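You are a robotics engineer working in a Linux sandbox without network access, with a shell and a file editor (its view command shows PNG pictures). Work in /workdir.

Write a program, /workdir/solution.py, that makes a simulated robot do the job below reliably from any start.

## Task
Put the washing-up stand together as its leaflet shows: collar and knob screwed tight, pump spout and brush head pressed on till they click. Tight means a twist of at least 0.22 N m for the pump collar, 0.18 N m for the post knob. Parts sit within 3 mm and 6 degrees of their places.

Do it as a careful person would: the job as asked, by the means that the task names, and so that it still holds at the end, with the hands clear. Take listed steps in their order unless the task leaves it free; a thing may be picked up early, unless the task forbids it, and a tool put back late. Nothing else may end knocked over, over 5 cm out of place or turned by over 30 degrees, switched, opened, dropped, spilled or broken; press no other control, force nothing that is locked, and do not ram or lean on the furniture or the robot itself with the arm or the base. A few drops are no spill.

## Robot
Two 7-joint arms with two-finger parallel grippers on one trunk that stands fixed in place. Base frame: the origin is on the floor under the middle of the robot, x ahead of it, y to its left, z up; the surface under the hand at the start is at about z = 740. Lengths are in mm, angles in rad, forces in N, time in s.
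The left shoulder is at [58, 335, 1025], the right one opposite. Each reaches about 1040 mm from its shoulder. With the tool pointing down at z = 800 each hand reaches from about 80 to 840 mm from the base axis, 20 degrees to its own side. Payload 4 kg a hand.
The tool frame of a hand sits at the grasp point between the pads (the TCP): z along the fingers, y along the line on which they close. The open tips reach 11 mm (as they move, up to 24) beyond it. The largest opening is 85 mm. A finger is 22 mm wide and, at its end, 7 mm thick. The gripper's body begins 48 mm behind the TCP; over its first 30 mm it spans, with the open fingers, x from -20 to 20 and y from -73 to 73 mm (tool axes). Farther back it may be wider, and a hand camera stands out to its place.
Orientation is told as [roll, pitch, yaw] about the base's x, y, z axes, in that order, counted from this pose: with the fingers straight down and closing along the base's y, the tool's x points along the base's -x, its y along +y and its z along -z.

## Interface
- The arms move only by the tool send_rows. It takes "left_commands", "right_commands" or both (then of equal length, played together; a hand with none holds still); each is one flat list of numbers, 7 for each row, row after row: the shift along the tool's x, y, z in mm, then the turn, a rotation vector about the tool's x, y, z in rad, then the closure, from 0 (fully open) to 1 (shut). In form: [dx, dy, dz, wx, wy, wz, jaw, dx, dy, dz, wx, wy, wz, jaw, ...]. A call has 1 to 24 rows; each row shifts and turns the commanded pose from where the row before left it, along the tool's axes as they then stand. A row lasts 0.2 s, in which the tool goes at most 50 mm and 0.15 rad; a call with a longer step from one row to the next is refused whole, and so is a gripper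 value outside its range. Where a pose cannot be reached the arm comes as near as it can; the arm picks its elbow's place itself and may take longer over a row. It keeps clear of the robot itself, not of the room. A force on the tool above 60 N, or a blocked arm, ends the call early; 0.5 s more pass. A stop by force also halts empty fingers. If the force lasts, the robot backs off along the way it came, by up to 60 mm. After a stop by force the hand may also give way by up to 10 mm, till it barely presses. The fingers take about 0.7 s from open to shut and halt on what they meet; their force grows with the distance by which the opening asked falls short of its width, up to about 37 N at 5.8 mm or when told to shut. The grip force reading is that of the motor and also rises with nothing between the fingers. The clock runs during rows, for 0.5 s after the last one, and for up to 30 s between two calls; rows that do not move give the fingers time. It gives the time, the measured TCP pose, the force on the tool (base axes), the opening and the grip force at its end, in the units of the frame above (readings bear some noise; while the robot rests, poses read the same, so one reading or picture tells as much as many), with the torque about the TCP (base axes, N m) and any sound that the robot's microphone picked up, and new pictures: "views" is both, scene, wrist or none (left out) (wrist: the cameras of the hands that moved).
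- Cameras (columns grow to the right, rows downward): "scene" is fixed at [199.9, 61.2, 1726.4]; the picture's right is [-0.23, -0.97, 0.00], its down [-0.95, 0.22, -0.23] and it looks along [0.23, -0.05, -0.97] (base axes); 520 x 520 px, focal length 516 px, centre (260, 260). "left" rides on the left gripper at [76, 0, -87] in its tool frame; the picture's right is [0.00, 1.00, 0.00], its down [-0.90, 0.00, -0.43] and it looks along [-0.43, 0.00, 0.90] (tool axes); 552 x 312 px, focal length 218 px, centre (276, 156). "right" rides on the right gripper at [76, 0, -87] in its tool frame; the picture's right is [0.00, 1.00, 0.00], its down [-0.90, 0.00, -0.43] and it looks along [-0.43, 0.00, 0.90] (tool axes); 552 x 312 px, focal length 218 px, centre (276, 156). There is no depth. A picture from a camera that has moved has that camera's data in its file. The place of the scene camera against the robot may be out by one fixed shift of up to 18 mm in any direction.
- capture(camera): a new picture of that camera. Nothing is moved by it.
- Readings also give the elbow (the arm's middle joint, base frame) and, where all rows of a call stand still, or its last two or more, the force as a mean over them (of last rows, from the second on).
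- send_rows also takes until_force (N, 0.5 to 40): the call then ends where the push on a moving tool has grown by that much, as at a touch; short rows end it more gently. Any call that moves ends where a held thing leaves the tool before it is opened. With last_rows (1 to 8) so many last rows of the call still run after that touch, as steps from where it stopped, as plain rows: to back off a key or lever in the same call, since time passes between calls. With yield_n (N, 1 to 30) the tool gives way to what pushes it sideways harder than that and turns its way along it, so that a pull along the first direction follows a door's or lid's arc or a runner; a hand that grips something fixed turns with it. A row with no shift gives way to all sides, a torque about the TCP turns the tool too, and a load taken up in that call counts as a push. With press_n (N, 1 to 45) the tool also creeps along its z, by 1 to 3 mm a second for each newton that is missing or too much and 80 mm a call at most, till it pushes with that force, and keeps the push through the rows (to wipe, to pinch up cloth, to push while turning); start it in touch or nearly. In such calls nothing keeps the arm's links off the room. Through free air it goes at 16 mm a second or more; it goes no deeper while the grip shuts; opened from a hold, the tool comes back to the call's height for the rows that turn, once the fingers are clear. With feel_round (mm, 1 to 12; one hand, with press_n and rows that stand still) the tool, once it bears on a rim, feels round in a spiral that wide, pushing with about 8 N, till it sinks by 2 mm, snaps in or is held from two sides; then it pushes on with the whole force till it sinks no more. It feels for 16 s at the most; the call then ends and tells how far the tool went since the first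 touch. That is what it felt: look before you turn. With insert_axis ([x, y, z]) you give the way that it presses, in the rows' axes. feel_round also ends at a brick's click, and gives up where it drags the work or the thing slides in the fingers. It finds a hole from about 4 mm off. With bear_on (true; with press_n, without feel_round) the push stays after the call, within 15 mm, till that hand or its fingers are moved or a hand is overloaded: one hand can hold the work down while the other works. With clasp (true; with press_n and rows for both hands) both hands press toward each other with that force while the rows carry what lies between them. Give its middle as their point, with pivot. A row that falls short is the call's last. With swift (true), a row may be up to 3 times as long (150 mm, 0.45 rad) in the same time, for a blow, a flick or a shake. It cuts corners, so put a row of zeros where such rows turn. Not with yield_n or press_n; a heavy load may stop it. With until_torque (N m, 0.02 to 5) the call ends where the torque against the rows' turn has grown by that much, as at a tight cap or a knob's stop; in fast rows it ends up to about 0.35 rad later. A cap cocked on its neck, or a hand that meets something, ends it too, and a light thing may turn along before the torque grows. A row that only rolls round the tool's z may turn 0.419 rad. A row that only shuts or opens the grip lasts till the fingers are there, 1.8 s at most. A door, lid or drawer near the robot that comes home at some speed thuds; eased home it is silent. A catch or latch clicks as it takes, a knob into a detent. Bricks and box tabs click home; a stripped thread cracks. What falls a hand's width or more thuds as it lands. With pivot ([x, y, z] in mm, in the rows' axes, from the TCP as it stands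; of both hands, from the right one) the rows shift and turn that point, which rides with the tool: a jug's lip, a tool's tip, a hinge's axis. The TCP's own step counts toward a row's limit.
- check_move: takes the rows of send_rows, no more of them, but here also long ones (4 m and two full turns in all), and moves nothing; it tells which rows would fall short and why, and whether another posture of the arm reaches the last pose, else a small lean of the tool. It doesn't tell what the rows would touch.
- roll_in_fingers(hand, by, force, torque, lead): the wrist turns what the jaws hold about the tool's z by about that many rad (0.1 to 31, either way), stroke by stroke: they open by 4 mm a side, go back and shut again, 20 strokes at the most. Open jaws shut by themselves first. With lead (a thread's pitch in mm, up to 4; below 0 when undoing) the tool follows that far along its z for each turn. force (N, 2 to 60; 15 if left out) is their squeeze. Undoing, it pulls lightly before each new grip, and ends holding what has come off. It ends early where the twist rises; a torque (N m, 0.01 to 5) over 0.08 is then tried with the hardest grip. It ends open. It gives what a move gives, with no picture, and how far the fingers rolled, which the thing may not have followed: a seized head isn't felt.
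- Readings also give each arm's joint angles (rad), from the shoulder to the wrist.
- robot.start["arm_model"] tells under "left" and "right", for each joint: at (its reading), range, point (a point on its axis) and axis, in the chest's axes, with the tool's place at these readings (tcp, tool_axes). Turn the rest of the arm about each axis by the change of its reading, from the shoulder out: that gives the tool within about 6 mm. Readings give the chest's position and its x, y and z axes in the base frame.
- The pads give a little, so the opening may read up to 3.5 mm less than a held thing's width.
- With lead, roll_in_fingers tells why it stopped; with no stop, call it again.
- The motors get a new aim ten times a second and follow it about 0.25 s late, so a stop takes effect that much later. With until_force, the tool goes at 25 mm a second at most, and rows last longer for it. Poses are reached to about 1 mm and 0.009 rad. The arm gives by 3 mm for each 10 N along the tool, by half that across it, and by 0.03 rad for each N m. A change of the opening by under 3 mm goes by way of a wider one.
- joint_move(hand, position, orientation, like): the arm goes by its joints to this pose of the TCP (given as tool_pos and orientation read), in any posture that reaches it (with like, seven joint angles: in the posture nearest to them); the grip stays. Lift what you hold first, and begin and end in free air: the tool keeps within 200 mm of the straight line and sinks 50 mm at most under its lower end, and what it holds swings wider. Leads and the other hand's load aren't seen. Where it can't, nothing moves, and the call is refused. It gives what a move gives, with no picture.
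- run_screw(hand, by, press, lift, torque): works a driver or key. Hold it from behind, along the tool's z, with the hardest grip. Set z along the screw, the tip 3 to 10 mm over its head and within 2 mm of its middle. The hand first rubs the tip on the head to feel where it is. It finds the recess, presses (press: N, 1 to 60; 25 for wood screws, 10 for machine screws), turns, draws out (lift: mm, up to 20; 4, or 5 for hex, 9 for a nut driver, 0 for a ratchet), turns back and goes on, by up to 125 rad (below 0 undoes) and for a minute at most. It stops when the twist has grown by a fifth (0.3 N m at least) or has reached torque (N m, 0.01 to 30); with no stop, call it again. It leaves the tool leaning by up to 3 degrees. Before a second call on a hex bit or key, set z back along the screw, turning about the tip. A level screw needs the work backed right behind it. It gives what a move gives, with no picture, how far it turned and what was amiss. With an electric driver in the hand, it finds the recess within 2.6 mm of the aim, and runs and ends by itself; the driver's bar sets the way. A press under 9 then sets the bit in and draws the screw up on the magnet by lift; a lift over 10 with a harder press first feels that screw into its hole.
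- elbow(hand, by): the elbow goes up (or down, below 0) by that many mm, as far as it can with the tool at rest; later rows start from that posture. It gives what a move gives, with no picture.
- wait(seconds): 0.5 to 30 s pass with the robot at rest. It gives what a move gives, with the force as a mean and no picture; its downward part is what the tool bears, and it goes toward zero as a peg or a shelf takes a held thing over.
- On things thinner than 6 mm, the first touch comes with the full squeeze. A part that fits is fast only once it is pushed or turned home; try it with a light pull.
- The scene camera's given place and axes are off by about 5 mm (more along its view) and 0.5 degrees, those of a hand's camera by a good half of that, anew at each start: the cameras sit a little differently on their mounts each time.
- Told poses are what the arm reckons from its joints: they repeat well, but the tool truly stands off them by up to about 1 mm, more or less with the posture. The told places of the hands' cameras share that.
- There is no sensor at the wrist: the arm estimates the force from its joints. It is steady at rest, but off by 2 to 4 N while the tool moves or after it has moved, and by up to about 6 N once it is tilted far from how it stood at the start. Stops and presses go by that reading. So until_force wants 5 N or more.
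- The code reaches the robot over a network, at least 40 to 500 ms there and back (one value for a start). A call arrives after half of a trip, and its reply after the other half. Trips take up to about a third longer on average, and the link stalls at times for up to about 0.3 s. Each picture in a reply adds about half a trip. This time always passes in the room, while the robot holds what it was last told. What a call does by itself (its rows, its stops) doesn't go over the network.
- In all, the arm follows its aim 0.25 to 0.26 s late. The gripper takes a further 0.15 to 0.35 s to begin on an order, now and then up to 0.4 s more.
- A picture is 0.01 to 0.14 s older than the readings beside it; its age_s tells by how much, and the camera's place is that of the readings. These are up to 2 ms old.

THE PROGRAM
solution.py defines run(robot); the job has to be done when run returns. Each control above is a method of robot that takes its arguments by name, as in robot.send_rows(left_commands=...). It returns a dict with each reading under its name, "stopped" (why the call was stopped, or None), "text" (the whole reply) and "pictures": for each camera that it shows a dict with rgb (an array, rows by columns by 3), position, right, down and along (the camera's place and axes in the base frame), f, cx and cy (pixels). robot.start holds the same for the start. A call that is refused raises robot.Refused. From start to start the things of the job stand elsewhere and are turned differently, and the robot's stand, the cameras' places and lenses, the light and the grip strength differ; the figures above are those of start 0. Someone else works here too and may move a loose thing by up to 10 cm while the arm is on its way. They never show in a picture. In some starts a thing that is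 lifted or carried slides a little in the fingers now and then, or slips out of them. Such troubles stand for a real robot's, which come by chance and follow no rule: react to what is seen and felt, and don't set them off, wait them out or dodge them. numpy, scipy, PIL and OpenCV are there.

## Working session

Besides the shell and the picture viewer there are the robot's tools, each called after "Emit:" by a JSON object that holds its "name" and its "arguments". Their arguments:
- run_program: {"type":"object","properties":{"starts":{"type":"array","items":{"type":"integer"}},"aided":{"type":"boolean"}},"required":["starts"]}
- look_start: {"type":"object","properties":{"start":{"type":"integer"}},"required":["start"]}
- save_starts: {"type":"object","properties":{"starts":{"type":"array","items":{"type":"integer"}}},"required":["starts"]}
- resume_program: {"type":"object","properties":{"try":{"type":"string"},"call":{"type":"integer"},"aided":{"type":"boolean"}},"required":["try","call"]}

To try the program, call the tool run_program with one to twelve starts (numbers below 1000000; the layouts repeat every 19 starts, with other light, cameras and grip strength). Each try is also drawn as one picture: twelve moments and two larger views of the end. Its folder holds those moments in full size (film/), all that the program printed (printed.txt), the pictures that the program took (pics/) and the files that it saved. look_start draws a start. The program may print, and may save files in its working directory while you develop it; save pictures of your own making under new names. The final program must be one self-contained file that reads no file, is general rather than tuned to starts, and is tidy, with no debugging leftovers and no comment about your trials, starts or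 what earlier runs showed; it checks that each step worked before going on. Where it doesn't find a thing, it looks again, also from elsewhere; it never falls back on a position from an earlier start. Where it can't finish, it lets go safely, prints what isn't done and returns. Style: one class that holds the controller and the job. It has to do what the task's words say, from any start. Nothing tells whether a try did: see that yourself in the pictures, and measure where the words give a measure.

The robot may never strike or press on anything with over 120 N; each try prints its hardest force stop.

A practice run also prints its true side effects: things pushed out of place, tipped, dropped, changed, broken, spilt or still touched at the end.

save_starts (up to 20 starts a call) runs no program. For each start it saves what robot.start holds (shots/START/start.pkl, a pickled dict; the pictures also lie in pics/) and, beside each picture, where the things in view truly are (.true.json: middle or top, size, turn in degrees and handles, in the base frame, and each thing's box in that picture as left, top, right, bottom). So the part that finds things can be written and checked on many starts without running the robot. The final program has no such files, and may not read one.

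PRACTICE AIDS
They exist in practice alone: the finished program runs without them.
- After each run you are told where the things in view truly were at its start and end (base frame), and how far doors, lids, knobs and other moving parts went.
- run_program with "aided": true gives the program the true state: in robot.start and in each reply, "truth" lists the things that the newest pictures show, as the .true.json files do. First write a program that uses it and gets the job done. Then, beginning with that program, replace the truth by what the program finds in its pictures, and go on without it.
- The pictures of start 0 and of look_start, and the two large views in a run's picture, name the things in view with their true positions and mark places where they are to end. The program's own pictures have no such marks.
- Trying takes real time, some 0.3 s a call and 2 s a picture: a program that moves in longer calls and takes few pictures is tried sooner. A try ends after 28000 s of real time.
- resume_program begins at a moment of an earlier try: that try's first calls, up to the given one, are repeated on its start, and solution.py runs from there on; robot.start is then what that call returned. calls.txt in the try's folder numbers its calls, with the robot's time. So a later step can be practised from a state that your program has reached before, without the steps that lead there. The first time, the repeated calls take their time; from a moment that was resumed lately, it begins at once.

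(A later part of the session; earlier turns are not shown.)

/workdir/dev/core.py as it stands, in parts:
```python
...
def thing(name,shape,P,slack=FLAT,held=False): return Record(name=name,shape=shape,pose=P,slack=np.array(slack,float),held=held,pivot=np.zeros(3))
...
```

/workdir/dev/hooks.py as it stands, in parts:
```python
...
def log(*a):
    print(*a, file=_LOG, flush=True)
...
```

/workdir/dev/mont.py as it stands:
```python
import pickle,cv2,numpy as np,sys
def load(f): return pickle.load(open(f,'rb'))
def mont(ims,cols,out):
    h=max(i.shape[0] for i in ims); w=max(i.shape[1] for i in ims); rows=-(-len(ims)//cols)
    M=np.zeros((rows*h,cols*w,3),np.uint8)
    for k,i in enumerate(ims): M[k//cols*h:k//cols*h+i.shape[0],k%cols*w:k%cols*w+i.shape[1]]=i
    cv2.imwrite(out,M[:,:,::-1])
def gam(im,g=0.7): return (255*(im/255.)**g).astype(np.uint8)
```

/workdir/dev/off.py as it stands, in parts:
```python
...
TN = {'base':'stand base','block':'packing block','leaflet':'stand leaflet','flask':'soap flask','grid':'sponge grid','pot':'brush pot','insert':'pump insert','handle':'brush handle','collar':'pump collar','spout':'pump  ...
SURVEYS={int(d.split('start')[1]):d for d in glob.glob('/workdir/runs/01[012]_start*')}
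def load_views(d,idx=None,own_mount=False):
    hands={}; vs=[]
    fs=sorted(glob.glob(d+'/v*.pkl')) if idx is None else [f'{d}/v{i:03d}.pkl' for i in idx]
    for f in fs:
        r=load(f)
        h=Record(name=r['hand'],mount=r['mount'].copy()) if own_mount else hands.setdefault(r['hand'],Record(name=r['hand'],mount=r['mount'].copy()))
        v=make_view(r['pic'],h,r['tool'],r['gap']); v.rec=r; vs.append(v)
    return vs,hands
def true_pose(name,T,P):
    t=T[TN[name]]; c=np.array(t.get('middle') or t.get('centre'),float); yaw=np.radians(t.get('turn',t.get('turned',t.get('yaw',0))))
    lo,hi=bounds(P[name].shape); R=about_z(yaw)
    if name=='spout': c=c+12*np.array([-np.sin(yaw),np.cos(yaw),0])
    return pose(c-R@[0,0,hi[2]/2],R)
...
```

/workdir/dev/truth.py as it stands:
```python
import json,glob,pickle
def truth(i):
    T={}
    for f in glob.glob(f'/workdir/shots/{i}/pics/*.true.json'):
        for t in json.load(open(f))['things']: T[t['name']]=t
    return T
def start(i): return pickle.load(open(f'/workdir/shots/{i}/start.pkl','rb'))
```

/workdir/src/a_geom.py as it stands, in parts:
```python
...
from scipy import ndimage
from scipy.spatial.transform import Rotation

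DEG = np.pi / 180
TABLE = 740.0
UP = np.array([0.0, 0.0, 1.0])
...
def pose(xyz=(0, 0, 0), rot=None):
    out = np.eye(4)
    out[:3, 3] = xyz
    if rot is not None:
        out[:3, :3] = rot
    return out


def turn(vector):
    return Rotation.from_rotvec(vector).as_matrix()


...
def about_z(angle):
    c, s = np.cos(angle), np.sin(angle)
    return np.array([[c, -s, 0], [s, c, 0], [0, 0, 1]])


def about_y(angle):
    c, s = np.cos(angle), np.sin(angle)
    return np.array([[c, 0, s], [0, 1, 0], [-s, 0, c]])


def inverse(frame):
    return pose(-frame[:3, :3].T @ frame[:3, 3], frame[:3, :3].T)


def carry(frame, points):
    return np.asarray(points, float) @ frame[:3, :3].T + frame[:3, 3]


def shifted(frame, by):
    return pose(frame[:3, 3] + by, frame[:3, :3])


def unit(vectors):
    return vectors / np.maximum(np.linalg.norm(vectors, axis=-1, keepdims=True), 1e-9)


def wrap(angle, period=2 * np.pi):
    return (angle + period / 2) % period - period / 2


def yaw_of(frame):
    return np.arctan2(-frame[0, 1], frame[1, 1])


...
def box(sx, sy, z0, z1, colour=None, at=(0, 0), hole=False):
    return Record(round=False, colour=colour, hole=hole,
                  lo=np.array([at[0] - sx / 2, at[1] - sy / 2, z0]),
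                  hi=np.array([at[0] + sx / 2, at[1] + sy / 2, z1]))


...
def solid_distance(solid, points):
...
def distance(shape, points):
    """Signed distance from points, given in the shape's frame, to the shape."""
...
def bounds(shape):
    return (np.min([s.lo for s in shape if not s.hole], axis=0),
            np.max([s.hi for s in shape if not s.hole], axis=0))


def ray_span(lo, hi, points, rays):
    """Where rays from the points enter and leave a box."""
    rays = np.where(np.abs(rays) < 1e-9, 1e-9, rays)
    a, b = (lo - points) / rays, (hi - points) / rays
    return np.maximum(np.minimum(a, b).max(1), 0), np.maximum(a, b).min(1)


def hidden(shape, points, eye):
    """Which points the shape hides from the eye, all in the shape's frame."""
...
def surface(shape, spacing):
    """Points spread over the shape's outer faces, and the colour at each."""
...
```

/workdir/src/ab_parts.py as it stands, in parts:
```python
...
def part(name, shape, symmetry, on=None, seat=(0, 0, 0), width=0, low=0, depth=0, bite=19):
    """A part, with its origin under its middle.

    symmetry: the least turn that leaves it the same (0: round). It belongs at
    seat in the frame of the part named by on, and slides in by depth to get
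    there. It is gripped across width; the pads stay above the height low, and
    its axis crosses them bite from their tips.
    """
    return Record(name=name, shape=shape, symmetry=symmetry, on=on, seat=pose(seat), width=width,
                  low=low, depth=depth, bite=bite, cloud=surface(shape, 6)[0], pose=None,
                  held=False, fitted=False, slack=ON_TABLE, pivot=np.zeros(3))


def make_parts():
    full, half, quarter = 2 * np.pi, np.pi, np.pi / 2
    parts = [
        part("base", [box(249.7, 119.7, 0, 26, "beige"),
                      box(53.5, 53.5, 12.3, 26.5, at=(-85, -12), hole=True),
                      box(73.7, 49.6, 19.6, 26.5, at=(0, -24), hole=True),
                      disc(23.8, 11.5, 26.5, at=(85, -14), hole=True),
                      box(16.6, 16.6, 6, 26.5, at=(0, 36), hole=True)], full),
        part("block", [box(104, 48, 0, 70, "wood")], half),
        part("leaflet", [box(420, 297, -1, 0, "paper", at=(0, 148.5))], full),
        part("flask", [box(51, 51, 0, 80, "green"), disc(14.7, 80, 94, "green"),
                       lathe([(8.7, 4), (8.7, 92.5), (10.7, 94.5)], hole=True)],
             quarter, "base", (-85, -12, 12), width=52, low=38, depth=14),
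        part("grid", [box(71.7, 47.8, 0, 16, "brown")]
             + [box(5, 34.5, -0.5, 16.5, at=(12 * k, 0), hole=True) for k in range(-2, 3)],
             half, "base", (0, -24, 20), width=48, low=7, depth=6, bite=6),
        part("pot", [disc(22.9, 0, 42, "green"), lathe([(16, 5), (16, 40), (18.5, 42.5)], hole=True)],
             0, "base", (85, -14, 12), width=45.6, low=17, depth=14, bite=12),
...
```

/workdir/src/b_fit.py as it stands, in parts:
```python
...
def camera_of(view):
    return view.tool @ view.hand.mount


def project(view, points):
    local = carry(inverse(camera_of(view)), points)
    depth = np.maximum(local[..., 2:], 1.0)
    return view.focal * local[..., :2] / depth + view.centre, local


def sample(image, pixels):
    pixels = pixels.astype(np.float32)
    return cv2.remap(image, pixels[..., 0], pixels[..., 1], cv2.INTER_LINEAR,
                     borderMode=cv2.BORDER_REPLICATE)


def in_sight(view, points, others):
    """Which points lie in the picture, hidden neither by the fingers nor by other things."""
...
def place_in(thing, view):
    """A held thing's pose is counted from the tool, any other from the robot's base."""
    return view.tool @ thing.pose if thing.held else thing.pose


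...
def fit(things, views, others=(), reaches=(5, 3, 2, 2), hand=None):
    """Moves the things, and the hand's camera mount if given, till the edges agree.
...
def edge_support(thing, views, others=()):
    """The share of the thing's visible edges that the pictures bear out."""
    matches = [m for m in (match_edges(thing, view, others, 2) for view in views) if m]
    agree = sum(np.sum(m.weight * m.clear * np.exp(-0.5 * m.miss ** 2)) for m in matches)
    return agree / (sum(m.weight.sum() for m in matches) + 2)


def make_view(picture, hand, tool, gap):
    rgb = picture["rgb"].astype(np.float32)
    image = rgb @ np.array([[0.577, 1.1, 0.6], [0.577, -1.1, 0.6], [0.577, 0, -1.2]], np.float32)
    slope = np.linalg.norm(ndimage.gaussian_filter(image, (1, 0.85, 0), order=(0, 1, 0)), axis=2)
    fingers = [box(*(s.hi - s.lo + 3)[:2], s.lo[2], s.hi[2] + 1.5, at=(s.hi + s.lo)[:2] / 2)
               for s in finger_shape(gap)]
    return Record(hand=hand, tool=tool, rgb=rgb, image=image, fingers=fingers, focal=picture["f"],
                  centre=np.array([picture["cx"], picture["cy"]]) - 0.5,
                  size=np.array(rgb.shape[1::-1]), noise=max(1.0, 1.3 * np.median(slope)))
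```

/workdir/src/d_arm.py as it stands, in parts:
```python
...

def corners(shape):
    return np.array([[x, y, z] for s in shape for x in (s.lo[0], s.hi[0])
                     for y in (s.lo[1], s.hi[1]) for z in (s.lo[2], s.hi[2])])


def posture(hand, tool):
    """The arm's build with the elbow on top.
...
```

```bash
cd /workdir && sed -i "s|^for f in sorted(glob.glob('/workdir/src/\*.py')).*|open('/tmp/_all.py','w').write(''.join(open(f).read() for f in sorted(glob.glob('/workdir/src/*.py')))); exec(compile(open('/tmp/_all.py').read(),'/tmp/_all.py','exec'))|" dev/off.py && python3 -c "
exec(open('dev/off.py').read())
r=load('runs/011_start25/v013.pkl')
for k in ('pump insert','stand leaflet','stand base'): print(r['T'][k])
print(truth(6)['pump insert'])
"
```

```text
{'name': 'pump insert', 'centre': [524.0, -129.0, 750.0], 'size': [28.0, 28.0, 108.0], 'yaw': -60.0, 'tilt': 82, 'foot_top_z': [726.0, 774.0]}
{'name': 'stand leaflet', 'centre': [715.0, 41.0, 873.0], 'size': [420.0, 193.0, 265.0], 'yaw': -93.0, 'tilt': 0, 'foot_top_z': [740.0, 1005.0]}
{'name': 'stand base', 'centre': [431.0, 43.0, 753.0], 'size': [250.0, 120.0, 26.0], 'yaw': -92.0, 'tilt': 0, 'foot_top_z': [740.0, 766.0]}
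{'name': 'pump insert', 'centre': [524.0, -129.0, 750.0], 'size': [28.0, 28.0, 108.0], 'yaw': -60.0, 'tilt': 82, 'foot_top_z': [726.0, 774.0], 'box': [0, 123, 12, 144]}
```

```bash
cd /workdir && cat > dev/gt.py <<'E'
exec(open('/workdir/dev/off.py').read())
# reference poses by fitting from the truth
out={}
for k,d in sorted(SURVEYS.items()):
    vs,hands=load_views(d); P=make_parts(); T=dict(truth(k%19)); T.update(vs[-1].rec['T'])
    for n,p in P.items():
        if n=='leaflet':
            t=T[TN[n]]; R=about_z(np.radians(t['yaw']))
            p.pose=pose([*(np.array(t['centre'])-96*R[:,1])[:2],TABLE],R@turn([63*DEG,0,0])); continue
        p.pose=true_pose(n,T,P)
        if T[TN[n]].get('tilt',0)>45:
            best=[]
            for a in range(4):
                R=about_z(np.radians(T[TN[n]]['yaw']+90*a))@about_y(82*DEG); p.pose=pose(T[TN[n]]['centre']-R@[0,0,54],R)
                fit([p],vs); best.append((edge_support(p,vs),a,p.pose))
            print('lying',[(round(b[0],2),b[1]) for b in best]); p.pose=max(best)[2]
    t0=time.time()
    allp=list(P.values()); ps=[P[n] for n in ('base','grid','bar','flask','block','pot')]
    for h in hands.values():
        m0=h.mount.copy(); fit(ps,[v for v in vs if v.hand is h],allp,hand=h)
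    for p in allp: fit([p],vs,allp,reaches=(3,2))
    print(k,round(time.time()-t0,1),' '.join(f"{n}:{edge_support(p,vs,allp):.2f}" for n,p in P.items()),flush=True)
    out[k]=dict(poses={n:p.pose for n,p in P.items()},mounts={n:h.mount for n,h in hands.items()},T=T)
pickle.dump(out,open('/workdir/dev/gt.pkl','wb'))
E
time python3 dev/gt.py
```

```text
19 4.0 base:0.89 block:0.92 leaflet:0.88 flask:0.72 grid:0.92 pot:0.67 insert:0.76 handle:0.82 collar:0.80 spout:0.75 head:0.82 post:0.74 bar:0.90 knob:0.71
20 4.6 base:0.90 block:0.91 leaflet:0.70 flask:0.73 grid:0.94 pot:0.77 insert:0.85 handle:0.87 collar:0.84 spout:0.76 head:0.80 post:0.89 bar:0.91 knob:0.88
21 4.1 base:0.90 block:0.93 leaflet:0.70 flask:0.74 grid:0.94 pot:0.69 insert:0.77 handle:0.84 collar:0.86 spout:0.83 head:0.84 post:0.79 bar:0.88 knob:0.79
22 3.1 base:0.85 block:0.86 leaflet:0.71 flask:0.64 grid:0.84 pot:0.70 insert:0.72 handle:0.86 collar:0.79 spout:0.76 head:0.80 post:0.84 bar:0.84 knob:0.76
23 3.7 base:0.91 block:0.95 leaflet:0.80 flask:0.73 grid:0.94 pot:0.55 insert:0.81 handle:0.87 collar:0.88 spout:0.79 head:0.86 post:0.88 bar:0.92 knob:0.86
24 3.7 base:0.88 block:0.92 leaflet:0.79 flask:0.71 grid:0.92 pot:0.70 insert:0.78 handle:0.84 collar:0.85 spout:0.78 head:0.86 post:0.83 bar:0.89 knob:0.77
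lying [(np.float64(0.28), 0), (np.float64(0.6), 1), (np.float64(0.27), 2), (np.float64(0.46), 3)]
25 4.1 base:0.92 block:0.93 leaflet:0.73 flask:0.71 grid:0.69 pot:0.75 insert:0.82 handle:0.86 collar:0.92 spout:0.84 head:0.85 post:0.85 bar:0.92 knob:0.72
lying [(np.float64(0.33), 0), (np.float64(0.47), 1), (np.float64(0.3), 2), (np.float64(0.35), 3)]
26 3.5 base:0.89 block:0.93 leaflet:0.62 flask:0.71 grid:0.92 pot:0.70 insert:0.54 handle:0.85 collar:0.84 spout:0.82 head:0.83 post:0.80 bar:0.88 knob:0.85
27 4.4 base:0.87 block:0.91 leaflet:0.56 flask:0.71 grid:0.84 pot:0.71 insert:0.78 handle:0.85 collar:0.81 spout:0.80 head:0.83 post:0.87 bar:0.89 knob:0.78
28 4.9 base:0.84 block:0.85 leaflet:0.76 flask:0.73 grid:0.80 pot:0.71 insert:0.77 handle:0.87 collar:0.73 spout:0.82 head:0.82 post:0.72 bar:0.86 knob:0.81
29 4.5 base:0.91 block:0.93 leaflet:0.70 flask:0.75 grid:0.93 pot:0.68 insert:0.80 handle:0.84 collar:0.80 spout:0.79 head:0.79 post:0.83 bar:0.87 knob:0.79
30 4.0 base:0.89 block:0.93 leaflet:0.77 flask:0.73 grid:0.92 pot:0.71 insert:0.82 handle:0.83 collar:0.85 spout:0.82 head:0.81 post:0.90 bar:0.85 knob:0.75
31 4.0 base:0.91 block:0.94 leaflet:0.77 flask:0.74 grid:0.95 pot:0.70 insert:0.83 handle:0.85 collar:0.89 spout:0.82 head:0.83 post:0.85 bar:0.91 knob:0.78
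lying [(np.float64(0.29), 0), (np.float64(0.39), 1), (np.float64(0.26), 2), (np.float64(0.51), 3)]
32 3.9 base:0.85 block:0.88 leaflet:0.64 flask:0.69 grid:0.93 pot:0.65 insert:0.67 handle:0.81 collar:0.85 spout:0.77 head:0.81 post:0.79 bar:0.89 knob:0.72
33 4.3 base:0.85 block:0.89 leaflet:0.73 flask:0.69 grid:0.92 pot:0.67 insert:0.78 handle:0.81 collar:0.78 spout:0.81 head:0.82 post:0.80 bar:0.86 knob:0.77
34 4.5 base:0.92 block:0.93 leaflet:0.76 flask:0.70 grid:0.95 pot:0.67 insert:0.82 handle:0.85 collar:0.84 spout:0.79 head:0.85 post:0.84 bar:0.89 knob:0.81
35 3.4 base:0.90 block:0.89 leaflet:0.71 flask:0.75 grid:0.93 pot:0.68 insert:0.78 handle:0.84 collar:0.84 spout:0.81 head:0.83 post:0.81 bar:0.88 knob:0.77
36 4.1 base:0.87 block:0.90 leaflet:0.70 flask:0.72 grid:0.90 pot:0.65 insert:0.75 handle:0.82 collar:0.81 spout:0.74 head:0.82 post:0.78 bar:0.87 knob:0.70
lying [(np.float64(0.15), 0), (np.float64(0.35), 1), (np.float64(0.14), 2), (np.float64(0.65), 3)]
37 3.8 base:0.90 block:0.93 leaflet:0.69 flask:0.65 grid:0.93 pot:0.70 insert:0.81 handle:0.84 collar:0.81 spout:0.80 head:0.83 post:0.84 bar:0.91 knob:0.76
real	1m39.845s
user	1m39.468s
sys	0m0.390s
```

```bash
cd /workdir && cat > dev/col.py <<'E'
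exec(open('/workdir/dev/off.py').read())
G=pickle.load(open('/workdir/dev/gt.pkl','rb'))
M=np.array([[1/3,1,.5],[1/3,-1,.5],[1/3,0,-1]],np.float32)
S={}
gx,gy=np.meshgrid(np.arange(250,640,8),np.arange(-330,400,8)); tp=np.stack([gx,gy,0*gx+TABLE],-1).reshape(-1,3)
for k,d in sorted(SURVEYS.items()):
    vs,hands=load_views(d); P=make_parts()
    for n,p in P.items(): p.pose=G[k]['poses'][n]
    for n,h in hands.items(): h.mount=G[k]['mounts'][n]
    tabs={}
    for v in vs:
        F=np.log(cv2.GaussianBlur(v.rgb,(0,0),0.7)+20)@M
        ok=in_sight(v,tp,[]); t=np.median(sample(F,project(v,tp[ok])[0][None])[0],0); tabs.setdefault(v.hand.name,[]).append(t)
        ok=in_sight(v,tp+[0,0,.5],P.values())
        S.setdefault('table',[]).append(sample(F,project(v,tp[ok][::10])[0][None])[0]-t)
        for n,p in P.items():
            pts,cols=surface(p.shape,12 if n=='leaflet' else 6 if n=='base' else 3)
            eye=carry(inverse(p.pose),camera_of(v)[:3,3])
            ok=~hidden(p.shape,pts,eye)&(carry(p.pose,pts)[:,2]>TABLE+2); 
            ray=unit(eye-pts); a=unit(np.cross(ray,[.3,.2,1])); b=np.cross(ray,a)
            for o in (a,-a,b,-b): ok&=hidden(p.shape,pts+2.0*o-30*ray,eye)|(n=='leaflet')
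            ok&=in_sight(v,carry(p.pose,pts),[o for o in P.values() if o is not p])
            if not ok.any(): continue
            f=sample(F,project(v,carry(p.pose,pts[ok]))[0][None])[0]-t
            for c in set(cols[ok]): S.setdefault(n+':'+c,[]).append(f[cols[ok]==c])
    print(k,*[(n,np.mean(t,0),np.std(t,0)) for n,t in tabs.items()])
for n,l in sorted(S.items(),key=lambda x:x[0].split(':')[-1]):
    a=np.concatenate(l); print(f'{n:15s}',len(a),*[np.percentile(a[:,i],[10,50,90]) for i in range(3)])
pickle.dump(S,open('/tmp/S.pkl','wb'))
E
time python3 dev/col.py | sed 's/array//g; s/, dtype=float32//g' | tail -28
```

```text
29 ('left', ([ 5.02, -0.01,  0.01]), ([0.05, 0.  , 0.  ])) ('right', ([ 4.82, -0.03, -0.03]), ([0.03, 0.  , 0.  ]))
30 ('left', ([ 4.99, -0.04, -0.04]), ([0.06, 0.  , 0.  ])) ('right', ([ 5.03, -0.03, -0.05]), ([0.05, 0.  , 0.  ]))
31 ('left', ([ 4.94, -0.01, -0.02]), ([0.03, 0.  , 0.  ])) ('right', ([ 4.87, -0.01, -0.02]), ([0.05, 0.  , 0.  ]))
32 ('left', ([ 4.88, -0.  , -0.01]), ([0.05, 0.  , 0.  ])) ('right', ([ 4.83,  0.01, -0.  ]), ([0.04, 0.  , 0.  ]))
33 ('left', ([ 4.88, -0.04, -0.03]), ([0.05, 0.  , 0.  ])) ('right', ([ 4.76, -0.04, -0.03]), ([0.05, 0.  , 0.  ]))
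34 ('left', ([4.87, 0.03, 0.03]), ([0.04, 0.  , 0.  ])) ('right', ([ 4.77, -0.03, -0.02]), ([0.06, 0.  , 0.  ]))
35 ('left', ([5.23, 0.03, 0.04]), ([0.03, 0.  , 0.  ])) ('right', ([4.7 , 0.  , 0.03]), ([0.07, 0.  , 0.  ]))
36 ('left', ([4.87, 0.  , 0.01]), ([0.03, 0.  , 0.  ])) ('right', ([4.92, 0.02, 0.02]), ([0.05, 0.  , 0.  ]))
37 ('left', ([ 4.86, -0.04, -0.04]), ([0.04, 0.  , 0.  ])) ('right', ([ 4.75, -0.04, -0.06]), ([0.04, 0.  , 0.  ]))
base:beige      138675 [-0.25  0.16  0.23] [0.06 0.07 0.08] [0.11 0.12 0.14]
spout:black     20537 [-1.14 -0.87 -0.64] [-0.    0.02  0.03] [-0.01  0.01  0.03]
knob:black      16688 [-1.19 -0.87 -0.52] [-0.01  0.01  0.03] [-0.01  0.01  0.03]
grid:brown      74861 [-0.99 -0.72 -0.47] [0.13 0.21 0.26] [0.13 0.23 0.31]
bar:brown       83093 [-0.93 -0.63 -0.38] [0.09 0.15 0.23] [0.08 0.15 0.26]
post:brown      49783 [-1.1  -0.81 -0.51] [0.14 0.22 0.26] [0.15 0.25 0.35]
flask:green     139385 [-0.53 -0.3  -0.11] [-0.17 -0.13 -0.06] [0.03 0.06 0.08]
pot:green       41037 [-0.67 -0.38  0.  ] [-0.14 -0.1  -0.06] [0.02 0.05 0.07]
leaflet:paper   41645 [-0.34  0.18  0.33] [0.04 0.05 0.1 ] [0.06 0.08 0.18]
insert:steel    3181 [-0.15  0.14  0.35] [0.02 0.04 0.05] [0.04 0.06 0.08]
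collar:steel    26978 [-0.48 -0.17  0.07] [0.   0.03 0.05] [-0.    0.04  0.06]
bar:steel       13571 [-0.88 -0.53 -0.01] [0.03 0.09 0.17] [0.03 0.09 0.18]
post:steel      940 [-0.45 -0.13  0.29] [0.02 0.04 0.08] [0.02 0.05 0.08]
head:straw      48076 [-0.71 -0.19  0.07] [0.1  0.13 0.18] [0.28 0.36 0.41]
table           60719 [-0.2   0.01  0.19] [-0.01 -0.    0.01] [-0.01 -0.    0.02]
insert:white    17970 [-0.26  0.06  0.3 ] [0.02 0.04 0.05] [0.04 0.06 0.08]
block:wood      202404 [-0.66 -0.41 -0.16] [0.2  0.24 0.26] [0.33 0.42 0.44]
handle:wood     50844 [-0.62 -0.35 -0.04] [0.17 0.21 0.24] [0.28 0.39 0.44]
head:wood       10968 [-0.88 -0.68 -0.32] [0.13 0.18 0.22] [0.21 0.32 0.39]
real	1m19.719s
user	1m19.602s
sys	0m0.299s
```

```bash
cd /workdir && cat > src/c_find.py <<'E'


# ------------------------------------------------------ searching the table

CELL, LEVEL = 3.0, 6.0
AREA_CORNER, AREA_CELLS = np.array([120.0, -520.0]), (270, 380)

# Shade, red against green and yellow against blue, counted from the table's: mean and spread.
COLOURS = {"table": ((0, 0, 0), (0.25, 0.012, 0.015)),
           "beige": ((0.1, 0.07, 0.12), (0.25, 0.015, 0.02)),
           "black": ((-0.88, 0.015, 0.01), (0.2, 0.025, 0.03)),
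           "brown": ((-0.72, 0.19, 0.21), (0.22, 0.055, 0.07)),
           "green": ((-0.32, -0.12, 0.055), (0.3, 0.045, 0.03)),
           "paper": ((0.2, 0.05, 0.08), (0.15, 0.015, 0.025)),
           "steel": ((-0.1, 0.035, 0.05), (0.3, 0.016, 0.022)),
           "straw": ((-0.25, 0.14, 0.35), (0.35, 0.03, 0.06)),
           "white": ((0.08, 0.04, 0.06), (0.22, 0.015, 0.02)),
           "wood": ((-0.4, 0.22, 0.39), (0.25, 0.035, 0.06))}


def tone_of(view):
    mix = np.array([[1 / 3, 1, 0.5], [1 / 3, -1, 0.5], [1 / 3, 0, -1]], np.float32)
    return np.log(cv2.GaussianBlur(view.rgb, (0, 0), 0.7) + 20) @ mix


def table_tone(views):
    """The table's colour as one camera shows it."""
    spots = np.mgrid[250:640:10, -330:400:10, TABLE:TABLE + 1].reshape(3, -1).T
    return np.median(np.concatenate([sample(tone_of(view), project(view, spots)[0][None])[0]
                                     [in_sight(view, spots, [])] for view in views]), axis=0)


def likeness(view, colour):
    """For each pixel, how much it looks like the colour and unlike the table."""
    if colour not in view.likeness:
        tone = tone_of(view) - view.hand.table_tone
        own, table = (np.sum(((tone - mean) / spread) ** 2, axis=2)
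                      for mean, spread in (COLOURS[colour], COLOURS["table"]))
        view.likeness[colour] = (np.exp(-own / 12) * expit((table - own) / 2)).astype(np.float32)
    return view.likeness[colour]


def colour_map(views, colour, height):
    """How well the views agree on the colour at each cell of a level plane."""
    total, count = 0, 0.3
    for view in views:
        back = inverse(camera_of(view))
        plane = np.column_stack([CELL * back[:3, 1], CELL * back[:3, 0], carry(back, [*AREA_CORNER, height])])
        lens = np.array([[view.focal, 0, view.centre[0]], [0, view.focal, view.centre[1]], [0, 0, 1]])
        like, seen = (cv2.warpPerspective(image, lens @ plane, AREA_CELLS[::-1],
                                          flags=cv2.INTER_LINEAR | cv2.WARP_INVERSE_MAP)
                      for image in (likeness(view, colour), view.free))
        rows, columns = np.ogrid[:AREA_CELLS[0], :AREA_CELLS[1]]
        seen *= plane[2, 0] * columns + plane[2, 1] * rows + plane[2, 2] > 30
        total, count = total + like * seen, count + seen
    return total / count


def stencil(shape, rest):
    """Points that show the resting shape's colours (weights above 0) and points beside it that don't."""
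    solids = [s for s in shape if not s.hole]
    outline = carry(rest, corners(solids))
    lo, hi = outline.min(0) - 12, outline.max(0) + 12
    grid = np.moveaxis(np.mgrid[lo[0]:hi[0]:2, lo[1]:hi[1]:2, LEVEL / 2:hi[2]:LEVEL], 0, -1)
    depth = distance(shape, carry(inverse(rest), grid))
    beside = ~ndimage.binary_dilation((depth < 0).any(2), iterations=2)[..., None]
    spots = []
    for sign, chosen in ((1, (depth > -6) & (depth < 0)), (-1, beside & (depth > 4) & (depth < 10))):
        points = np.random.default_rng(0).permutation(grid[chosen])[:70]
        nearest = np.argmin([solid_distance(s, carry(inverse(rest), points)) for s in solids], axis=0)
        spots += [(point, solids[k].colour, sign / len(points)) for point, k in zip(points, nearest)]
    return spots


def likely_poses(thing, rest, views, count):
    """The poses at which the colours suit the thing best, as it rests on the table."""
    spots = stencil(thing.shape, rest)
    radius = max(np.hypot(*point[:2]) for point, _, _ in spots)
    period = thing.symmetry if abs(rest[2, 2]) > 0.9 else 2 * np.pi
    yaws = np.linspace(0, period, 1 + int(period / max(5 / radius, 4 * DEG)), endpoint=False)
    pad = int(radius / CELL) + 2
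    maps = {key: np.pad(colour_map(views, key[0], TABLE + key[1]), pad)
            for key in {(colour, point[2]) for point, colour, _ in spots}}
    score = np.zeros((len(yaws), *AREA_CELLS), np.float32)
    for plane, yaw in zip(score, yaws):
        for point, colour, weight in spots:
            i, j = pad + np.round((about_z(yaw) @ point)[:2] / CELL).astype(int)
            plane += weight * maps[colour, point[2]][i:i + AREA_CELLS[0], j:j + AREA_CELLS[1]]
    found, least = [], max(0.05, 0.45 * score.max())
    while len(found) < count and score.max() > least:
        k, i, j = np.unravel_index(score.argmax(), score.shape)
        found.append(pose([*(AREA_CORNER + CELL * np.array([i, j])), TABLE], about_z(yaws[k])) @ rest)
        alike = np.abs(wrap(yaws - yaws[k], period or 1)) < 50 * DEG
        score[alike, max(i - 5, 0):i + 6, max(j - 5, 0):j + 6] = 0
    return found


def colour_support(thing, views, others):
    """How well the thing's visible faces show its colours."""
    total, count = 0, 3
    for view in views:
        frame = place_in(thing, view)
        keep = ~hidden(thing.shape, thing.cloud, carry(inverse(frame), camera_of(view)[:3, 3]))
        keep[keep] = in_sight(view, carry(frame, thing.cloud[keep]), [o for o in others if o.name != thing.name])
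        for colour in set(thing.colours[keep]):
            pixels = project(view, carry(frame, thing.cloud[keep & (thing.colours == colour)]))[0]
            total += sample(cv2.dilate(likeness(view, colour), None), pixels[None]).sum()
            count += len(pixels)
    return total / count


def belief(thing, views, others):
    """From 0 to 1: how well the pictures bear out the thing's pose."""
    return edge_support(thing, views, others) * np.sqrt(min(1.0, colour_support(thing, views, others) / 0.5))


def resting(thing, tilt):
    """The thing tipped over by tilt, lying on the plane z = 0 with its middle over the origin."""
    frame = pose(rot=turn(tilt))
    middle = carry(frame, np.mean(bounds(thing.shape), axis=0) * UP)
    return shifted(frame, -np.array([*middle[:2], carry(frame, thing.cloud)[:, 2].min()]))
E
python3 - <<'E'
import re
p='/workdir/src/a_geom.py'; s=open(p).read()
s=s.replace("from scipy.spatial.transform import Rotation\n","from scipy.spatial.transform import Rotation\nfrom scipy.special import expit\n")
s=s.replace('''def ray_span(''','''def corners(shape):
    return np.array([[x, y, z] for s in shape for x in (s.lo[0], s.hi[0])
                     for y in (s.lo[1], s.hi[1]) for z in (s.lo[2], s.hi[2])])


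def ray_span(''')
open(p,'w').write(s)
p='/workdir/src/d_arm.py'; s=open(p).read()
s=s.replace('''def corners(shape):
    return np.array([[x, y, z] for s in shape for x in (s.lo[0], s.hi[0])
                     for y in (s.lo[1], s.hi[1]) for z in (s.lo[2], s.hi[2])])


''','')
open(p,'w').write(s)
p='/workdir/src/ab_parts.py'; s=open(p).read()
s=s.replace('''    return Record(name=name, shape=shape, symmetry''','''    cloud, colours = surface(shape, 6 if width else 10)
    return Record(name=name, shape=shape, symmetry''').replace("cloud=surface(shape, 6)[0], pose=None,","cloud=cloud, colours=colours, pose=None,")
s=s.replace('box(420, 297, -1, 0, "paper", at=(0, 148.5))','box(420, 297, -1, 0, "paper")')
open(p,'w').write(s)
p='/workdir/src/b_fit.py'; s=open(p).read()
s=s[:s.index('    return Record(hand=hand, tool=tool, rgb')]+'''    view = Record(hand=hand, tool=tool, rgb=rgb, image=image, fingers=fingers, focal=picture["f"],
                  centre=np.array([picture["cx"], picture["cy"]]) - 0.5, size=np.array(rgb.shape[1::-1]),
                  noise=max(1.0, 1.3 * np.median(slope)), likeness={}, free=np.ones(rgb.shape[:2], np.float32))
    for solid in fingers:
        outline = project(view, carry(tool, corners([solid])))[0]
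        cv2.fillConvexPoly(view.free, cv2.convexHull(outline.round().astype(np.int32)), 0)
    return view
'''
open(p,'w').write(s)
E
cat > dev/det.py <<'E'
exec(open('/workdir/dev/off.py').read())
G=pickle.load(open('/workdir/dev/gt.pkl','rb'))
ks=[int(a) for a in sys.argv[1:]] or sorted(SURVEYS)
for k in ks:
    vs,hands=load_views(SURVEYS[k]); P=make_parts(); t0=time.time()
    for h in hands.values(): h.table_tone=table_tone([v for v in vs if v.hand is h])
    line=[]
    for n in ['base','block','leaflet','flask','handle','pot','head','grid','bar','spout','knob','collar','insert']:
        p=P[n]; g=G[k]['poses'][n]
        if n=='leaflet': g=g@pose((0,148.5,0))
        if n=='insert' and g[2,2]>.5: continue
        others=[o for o in P.values() if o.pose is not None and o is not p]
        rest=resting(p,{'leaflet':(63*DEG,0,0),'insert':(0,82*DEG,0)}.get(n,(0,0,0)))
        res=[]
        for c in likely_poses(p,rest,vs,8):
            p.pose=c
            if any((distance(o.shape,carry(inverse(o.pose)@c,p.cloud))<-2).mean()>.08 for o in others): continue
            fit([p],vs,others,reaches=(5,3,2))
            e=np.linalg.norm(p.pose[:3,3]-g[:3,3]); a=abs(wrap(yaw_of(p.pose)-yaw_of(g),p.symmetry))/DEG if p.symmetry else 0
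            res.append((belief(p,vs,others),len(res),e,a,p.pose))
        good=[r for r in res if r[2]<5 and r[3]<8]; bad=[r for r in res if not(r[2]<5 and r[3]<8)]
        line.append(f"{n[:4]} "+(f"{good[0][1]}:{max(good)[0]:.2f}" if good else "MISS")+(f"/{max(bad)[0]:.2f}" if bad else ""))
        if not good and bad: line.append(str(np.array(max(bad)[2:4])))
        p.pose=max(good)[4] if good else g
        if n=='base':
            for h in hands.values(): fit([p],[v for v in vs if v.hand is h],hand=h)
        if n=='block':
            P['post'].pose=G[k]['poses']['post']
            if G[k]['poses']['insert'][2,2]>.5: P['insert'].pose=G[k]['poses']['insert']
    print(k,f'{time.time()-t0:.0f}s',' '.join(line).replace('0.','.'),flush=True)
E
(OMP_NUM_THREADS=1 python3 dev/det.py 19 20 21 22 23 24 25 26 27 28 > /tmp/a.txt 2>&1 &  OMP_NUM_THREADS=1 python3 dev/det.py 29 30 31 32 33 34 35 36 37 > /tmp/b.txt 2>&1; wait); cat /tmp/a.txt /tmp/b.txt
```

```text
19 38s base 1:.62/.45 bloc 0:.89/.36 leaf MISS/.62 [615.4   87.19] flas 0:.73/.37 hand 0:.81 pot 0:.68/.32 head 0:.81/.45 grid 0:.92/.58 bar 0:.90/.75 spou 0:.75/.58 knob 0:.72/.50 coll 0:.81/.56
20 38s base 1:.67/.50 bloc 0:.88/.47 leaf 3:.65/.61 flas 0:.72/.40 hand 0:.87 pot 0:.77/.45 head 0:.70 grid 0:.93/.61 bar 0:.90/.74 spou 0:.76/.61 knob 0:.88/.57 coll 0:.84/.43
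21 33s base 1:.82/.55 bloc 0:.87/.40 leaf MISS/.27 [ 55.34 13.51] flas 1:.74/.41 hand 0:.83 pot 0:.63/.31 head 0:.83/.54 grid 0:.94/.59 bar 0:.88/.73 spou 0:.83/.63 knob 0:.80/.57 coll 0:.85/.45
22 26s base 1:.50/.39 bloc 0:.82/.45 leaf MISS/.26 [12.91 143.46] flas 0:.66/.37 hand 0:.85 pot 0:.71/.40 head 0:.83 grid 0:.85/.53 bar 0:.85/.70 spou 0:.76/.58 knob 0:.76/.59 coll 0:.79/.52
23 28s base 0:.67/.50 bloc 0:.91/.40 leaf MISS/.17 [562.27  48.07] flas 0:.74/.43 hand 0:.89 pot MISS/.77 [5.98 .  ] head 0:.88/.60 grid 0:.93/.59 bar 0:.92/.68 spou 0:.79/.61 knob 0:.87/.63 coll 0:.88/.68
24 26s base 0:.62/.44 bloc 0:.89/.43 leaf MISS/.18 [556.25  58.94] flas 1:.71/.39 hand 0:.83 pot 0:.71/.40 head 0:.85/.66 grid 0:.92/.62 bar 0:.89/.72 spou 0:.79/.59 knob 0:.78/.57 coll 0:.85/.55
25 33s base 1:.66/.52 bloc 0:.90/.63 leaf 0:.60/.53 flas 0:.74/.36 hand 0:.86 pot 0:.72/.45 head 0:.81/.53 grid MISS/.92 [6.63 .32] bar 0:.91/.76 spou 0:.84/.61 knob 0:.76/.42 coll 0:.92/.47 inse 0:.83/.60
26 37s base 1:.61/.43 bloc 0:.89/.50 leaf MISS/.47 [36.2   .87] flas 0:.71/.35 hand 0:.84 pot 0:.71/.39 head 0:.75/.63 grid 0:.91/.55 bar 0:.88/.76 spou 0:.82/.67 knob 0:.88/.56 coll 0:.84/.62 inse MISS/.80 [7.36 .  ]
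27 25s base 1:.69/.52 bloc 1:.87/.40 leaf MISS/.48 [28.9   .43] flas 0:.70/.36 hand 0:.85 pot 0:.71/.33 head 0:.82 grid 0:.83/.47 bar 0:.89/.68 spou 0:.79/.58 knob 0:.78/.37 coll 0:.80/.39
28 25s base 1:.61/.44 bloc 0:.80/.55 leaf MISS/.28 [ 67.37 156.43] flas 1:.72/.34 hand 0:.87 pot 0:.69/.38 head 0:.81/.55 grid 0:.79/.54 bar 0:.85/.68 spou 0:.82/.61 knob 0:.81/.61 coll 0:.73/.52
29 35s base 1:.59/.43 bloc 0:.90/.57 leaf MISS/.55 [7.74 .76] flas 0:.75/.39 hand 0:.84 pot 0:.69/.34 head 0:.78/.48 grid 0:.93/.61 bar 0:.87/.72 spou 0:.78/.55 knob 0:.81/.41 coll 0:.80/.53
30 38s base 0:.72/.55 bloc 0:.88/.49 leaf MISS/.20 [631.21  6.53] flas 0:.73/.42 hand 0:.83 pot 0:.72/.43 head 0:.77 grid 0:.91/.52 bar 0:.85/.66 spou 0:.82/.62 knob 0:.79/.63 coll 0:.85/.55
31 36s base 0:.60/.45 bloc 0:.89/.45 leaf MISS/.19 [554.07  61.5 ] flas 0:.74/.41 hand 0:.85 pot 0:.68 head 0:.81 grid 0:.95/.60 bar 0:.91/.67 spou 0:.83/.64 knob 0:.79/.57 coll 0:.89/.57
32 29s base 0:.53/.41 bloc 0:.86/.31 leaf MISS/.40 [ 44.18 177.97] flas 1:.69/.33 hand 0:.82 pot 0:.61/.40 head 0:.80 grid 0:.92/.58 bar 0:.88/.68 spou 1:.77/.54 knob 0:.76/.60 coll 0:.84/.50 inse MISS/.78 [6.15 .  ]
33 27s base 1:.59/.41 bloc 0:.86/.31 leaf MISS/.50 [26.02  .08] flas 0:.68/.36 hand 0:.81 pot 0:.51 head 0:.77/.58 grid 0:.92/.56 bar 0:.86/.67 spou 0:.81/.61 knob 0:.75/.55 coll 0:.79/.65
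34 26s base 0:.77/.53 bloc 0:.89/.26 leaf MISS/.18 [615.17  55.72] flas 0:.70/.30 hand 0:.85 pot 0:.58/.30 head 0:.85/.50 grid 0:.94/.57 bar 0:.89/.71 spou 0:.79/.59 knob 0:.82/.59 coll 0:.84/.44
35 29s base 1:.58/.43 bloc 1:.84/.51 leaf MISS/.45 [ 47.53 179.  ] flas 0:.75/.37 hand 0:.82 pot 0:.65/.39 head 0:.82 grid 0:.93/.60 bar 0:.88/.71 spou 0:.82/.64 knob 0:.77/.57 coll 0:.83/.47
36 35s base 1:.59/.44 bloc 0:.86/.50 leaf MISS/.52 [37.84  .03] flas 0:.75/.45 hand 0:.81 pot 0:.65/.37 head 0:.82/.51 grid 0:.90/.60 bar 0:.86/.73 spou 0:.74/.61 knob 0:.72/.51 coll 0:.82/.53
37 28s base 1:.60/.43 bloc 0:.90/.56 leaf 3:.62/.44 flas 0:.65/.33 hand 0:.83 pot 0:.48/.31 head 0:.83 grid 0:.93/.57 bar 0:.91/.72 spou 0:.79/.59 knob 0:.77/.30 coll 0:.81/.42 inse 0:.82/.54
```

```bash
cd /workdir && python3 - <<'E'
p='/workdir/src/c_find.py'; s=open(p).read()
s=s.replace("def likely_poses(thing, rest, views, count):","def likely_poses(thing, rest, views, count, yaws=None):")
s=s.replace('''    period = thing.symmetry if abs(rest[2, 2]) > 0.9 else 2 * np.pi
    yaws = np.linspace''','''    period = thing.symmetry if abs(rest[2, 2]) > 0.9 else 2 * np.pi
    if yaws is None:
        yaws = np.linspace''')
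open(p,'w').write(s)
E
cat > dev/det2.py <<'E'
exec(open('/workdir/dev/off.py').read())
G=pickle.load(open('/workdir/dev/gt.pkl','rb'))
ks=[int(a) for a in sys.argv[1:]] or sorted(SURVEYS)
for k in ks:
    vs,hands=load_views(SURVEYS[k]); P=make_parts(); t0=time.time()
    for h in hands.values(): h.table_tone=table_tone([v for v in vs if v.hand is h]); h.mount=G[k]['mounts'][h.name]
    for n,p in P.items(): p.pose=G[k]['poses'][n]
    p=P['leaflet']; g=p.pose@pose((0,148.5,0)); others=[o for o in P.values() if o is not p]; res=[]
    for c in likely_poses(p,resting(p,(63*DEG,0,0)),vs,6,np.arange(-130,-50,3)*DEG):
        p.pose=c; fit([p],vs,others,reaches=(10,6,3,2))
        res.append([belief(p,vs,others)*100,*(inverse(g)@p.pose)[:3,3][[0,2]],wrap(yaw_of(p.pose)-yaw_of(g))/DEG])
    print(k,f'{time.time()-t0:.0f}s',*np.round(sorted(res)[::-1][:3]).astype(int),flush=True)
E
cat > dev/par.sh <<'E'
#!/bin/bash
cd /workdir; export OMP_NUM_THREADS=1
python3 $1 19 20 21 22 23 24 25 26 27 28 > /tmp/a.txt 2>&1 &
python3 $1 29 30 31 32 33 34 35 36 37 > /tmp/b.txt 2>&1; wait; cat /tmp/a.txt /tmp/b.txt
E
chmod +x dev/par.sh; dev/par.sh dev/det2.py
```

```text
19 4s [ 22 -44  15 -16] [ 20 -53  20 -15] [  13 -394  276  -44]
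20 5s [71  0  0  0] [ 52 -66  -1   0] [ 52 -51  -1   0]
21 4s [63 -1  3 -2] [ 58 -37   0   0] [ 55 -66   0   0]
22 4s [ 25 -71  -6 -21] [  24 -131   14  -22] [ 18 -39  15 -18]
23 4s [ 19 -74  18 -17] [  15 -502  306  -40] [  13 -505  276  -57]
24 5s [ 26 -57  16 -17] [  11 -464  329   34] [  10 -506  202   34]
25 4s [72  0  0  0] [ 53 -53   0   0] [ 51 -73  -1   0]
26 4s [64  0  0  0] [ 47 -37  -2  -1] [ 32 -74   0  -7]
27 4s [63  0 -1  0] [ 51 -33  -2   0] [ 48 -52  -2   0]
28 3s [ 61 -37   0   0] [ 30 -37 -23  15] [ 22 -63  -8 -21]
29 4s [70  0  0  0] [ 51 -36   0   0] [ 47 -66   0   0]
30 3s [ 50 -67   0   0] [ 21 -43 -15 -30] [  11 -537  294  -53]
31 4s [ 33 -60  14 -14] [  16 -427  461  -31] [  12 -425  368  -39]
32 4s [ 59 -37   0   0] [ 52 -67   0   0] [ 27 -89  12 -16]
33 5s [75  0  0  0] [ 52 -67   0   0] [ 51 -23   0   0]
34 5s [78  0  0  0] [ 58 -37   0   0] [ 51 -47   0   0]
35 4s [72  0  0  0] [ 53 -67   0   0] [ 30 -50  -7 -22]
36 3s [71  0  0  0] [ 60 -12   0   0] [ 52 -38   0   0]
37 4s [69  0  0  0] [ 47 -67   1   0] [ 47 -52   1   0]
```

```bash
cd /workdir && python3 - <<'E'
p='/workdir/src/c_find.py'; s=open(p).read()
s=s.replace("LEVEL / 2:hi[2]:LEVEL]","LEVEL / 2:min(hi[2], top):LEVEL]").replace("def stencil(shape, rest):","def stencil(shape, rest, top):").replace("stencil(thing.shape, rest)","stencil(thing.shape, rest, 125 if thing.width else 30)")
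open(p,'w').write(s)
E
dev/par.sh dev/det2.py
```

```text
19 3s [91  0  0  0] [91  0  0  0] [86  8  0  0]
20 3s [71  0  0  0] [ 69 -10  -1   0] [ 57 -37  -1   0]
21 2s [70  0  0  0] [69  0  0  0] [65 10  0  0]
22 2s [72  0  0  0] [72  0  0  0] [66 10  1  0]
23 2s [82  0  0  0] [81  0  0  0] [81  0  0  0]
24 2s [81  0  0  0] [81  0  0  0] [76  8  0  0]
25 3s [76  0  0  0] [ 71 -10   0   0] [66 11  0  0]
26 3s [66  0 -1  1] [58 -9 -2 -1] [55  8 -2  1]
27 3s [61  0 -1  0] [50 11  0  0] [ 49 -39  -1   0]
28 2s [77  0  0  0] [71  6 -1  1] [70 -6  0  0]
29 2s [70  0  0  0] [60 10  0  0] [59 90  0  0]
30 3s [79  0  0  0] [ 74 -10   0   0] [68  4  0  0]
31 3s [81  0  0  0] [81  0  0  0] [76 10  0  0]
32 3s [66  0  0  0] [66  0  0  0] [66  0  0  0]
33 3s [75  0  0  0] [64 -9  0  0] [63  7  0  0]
34 3s [78  0  0  0] [78  0  0  0] [ 68 -10   0   0]
35 3s [72  0  0  0] [ 64 -11   0   0] [60 10  0  0]
36 3s [71  0  0  0] [60  8  0  0] [60 -7  0  0]
37 3s [69  0  0  0] [67  0  1  0] [61 10  1  0]
```

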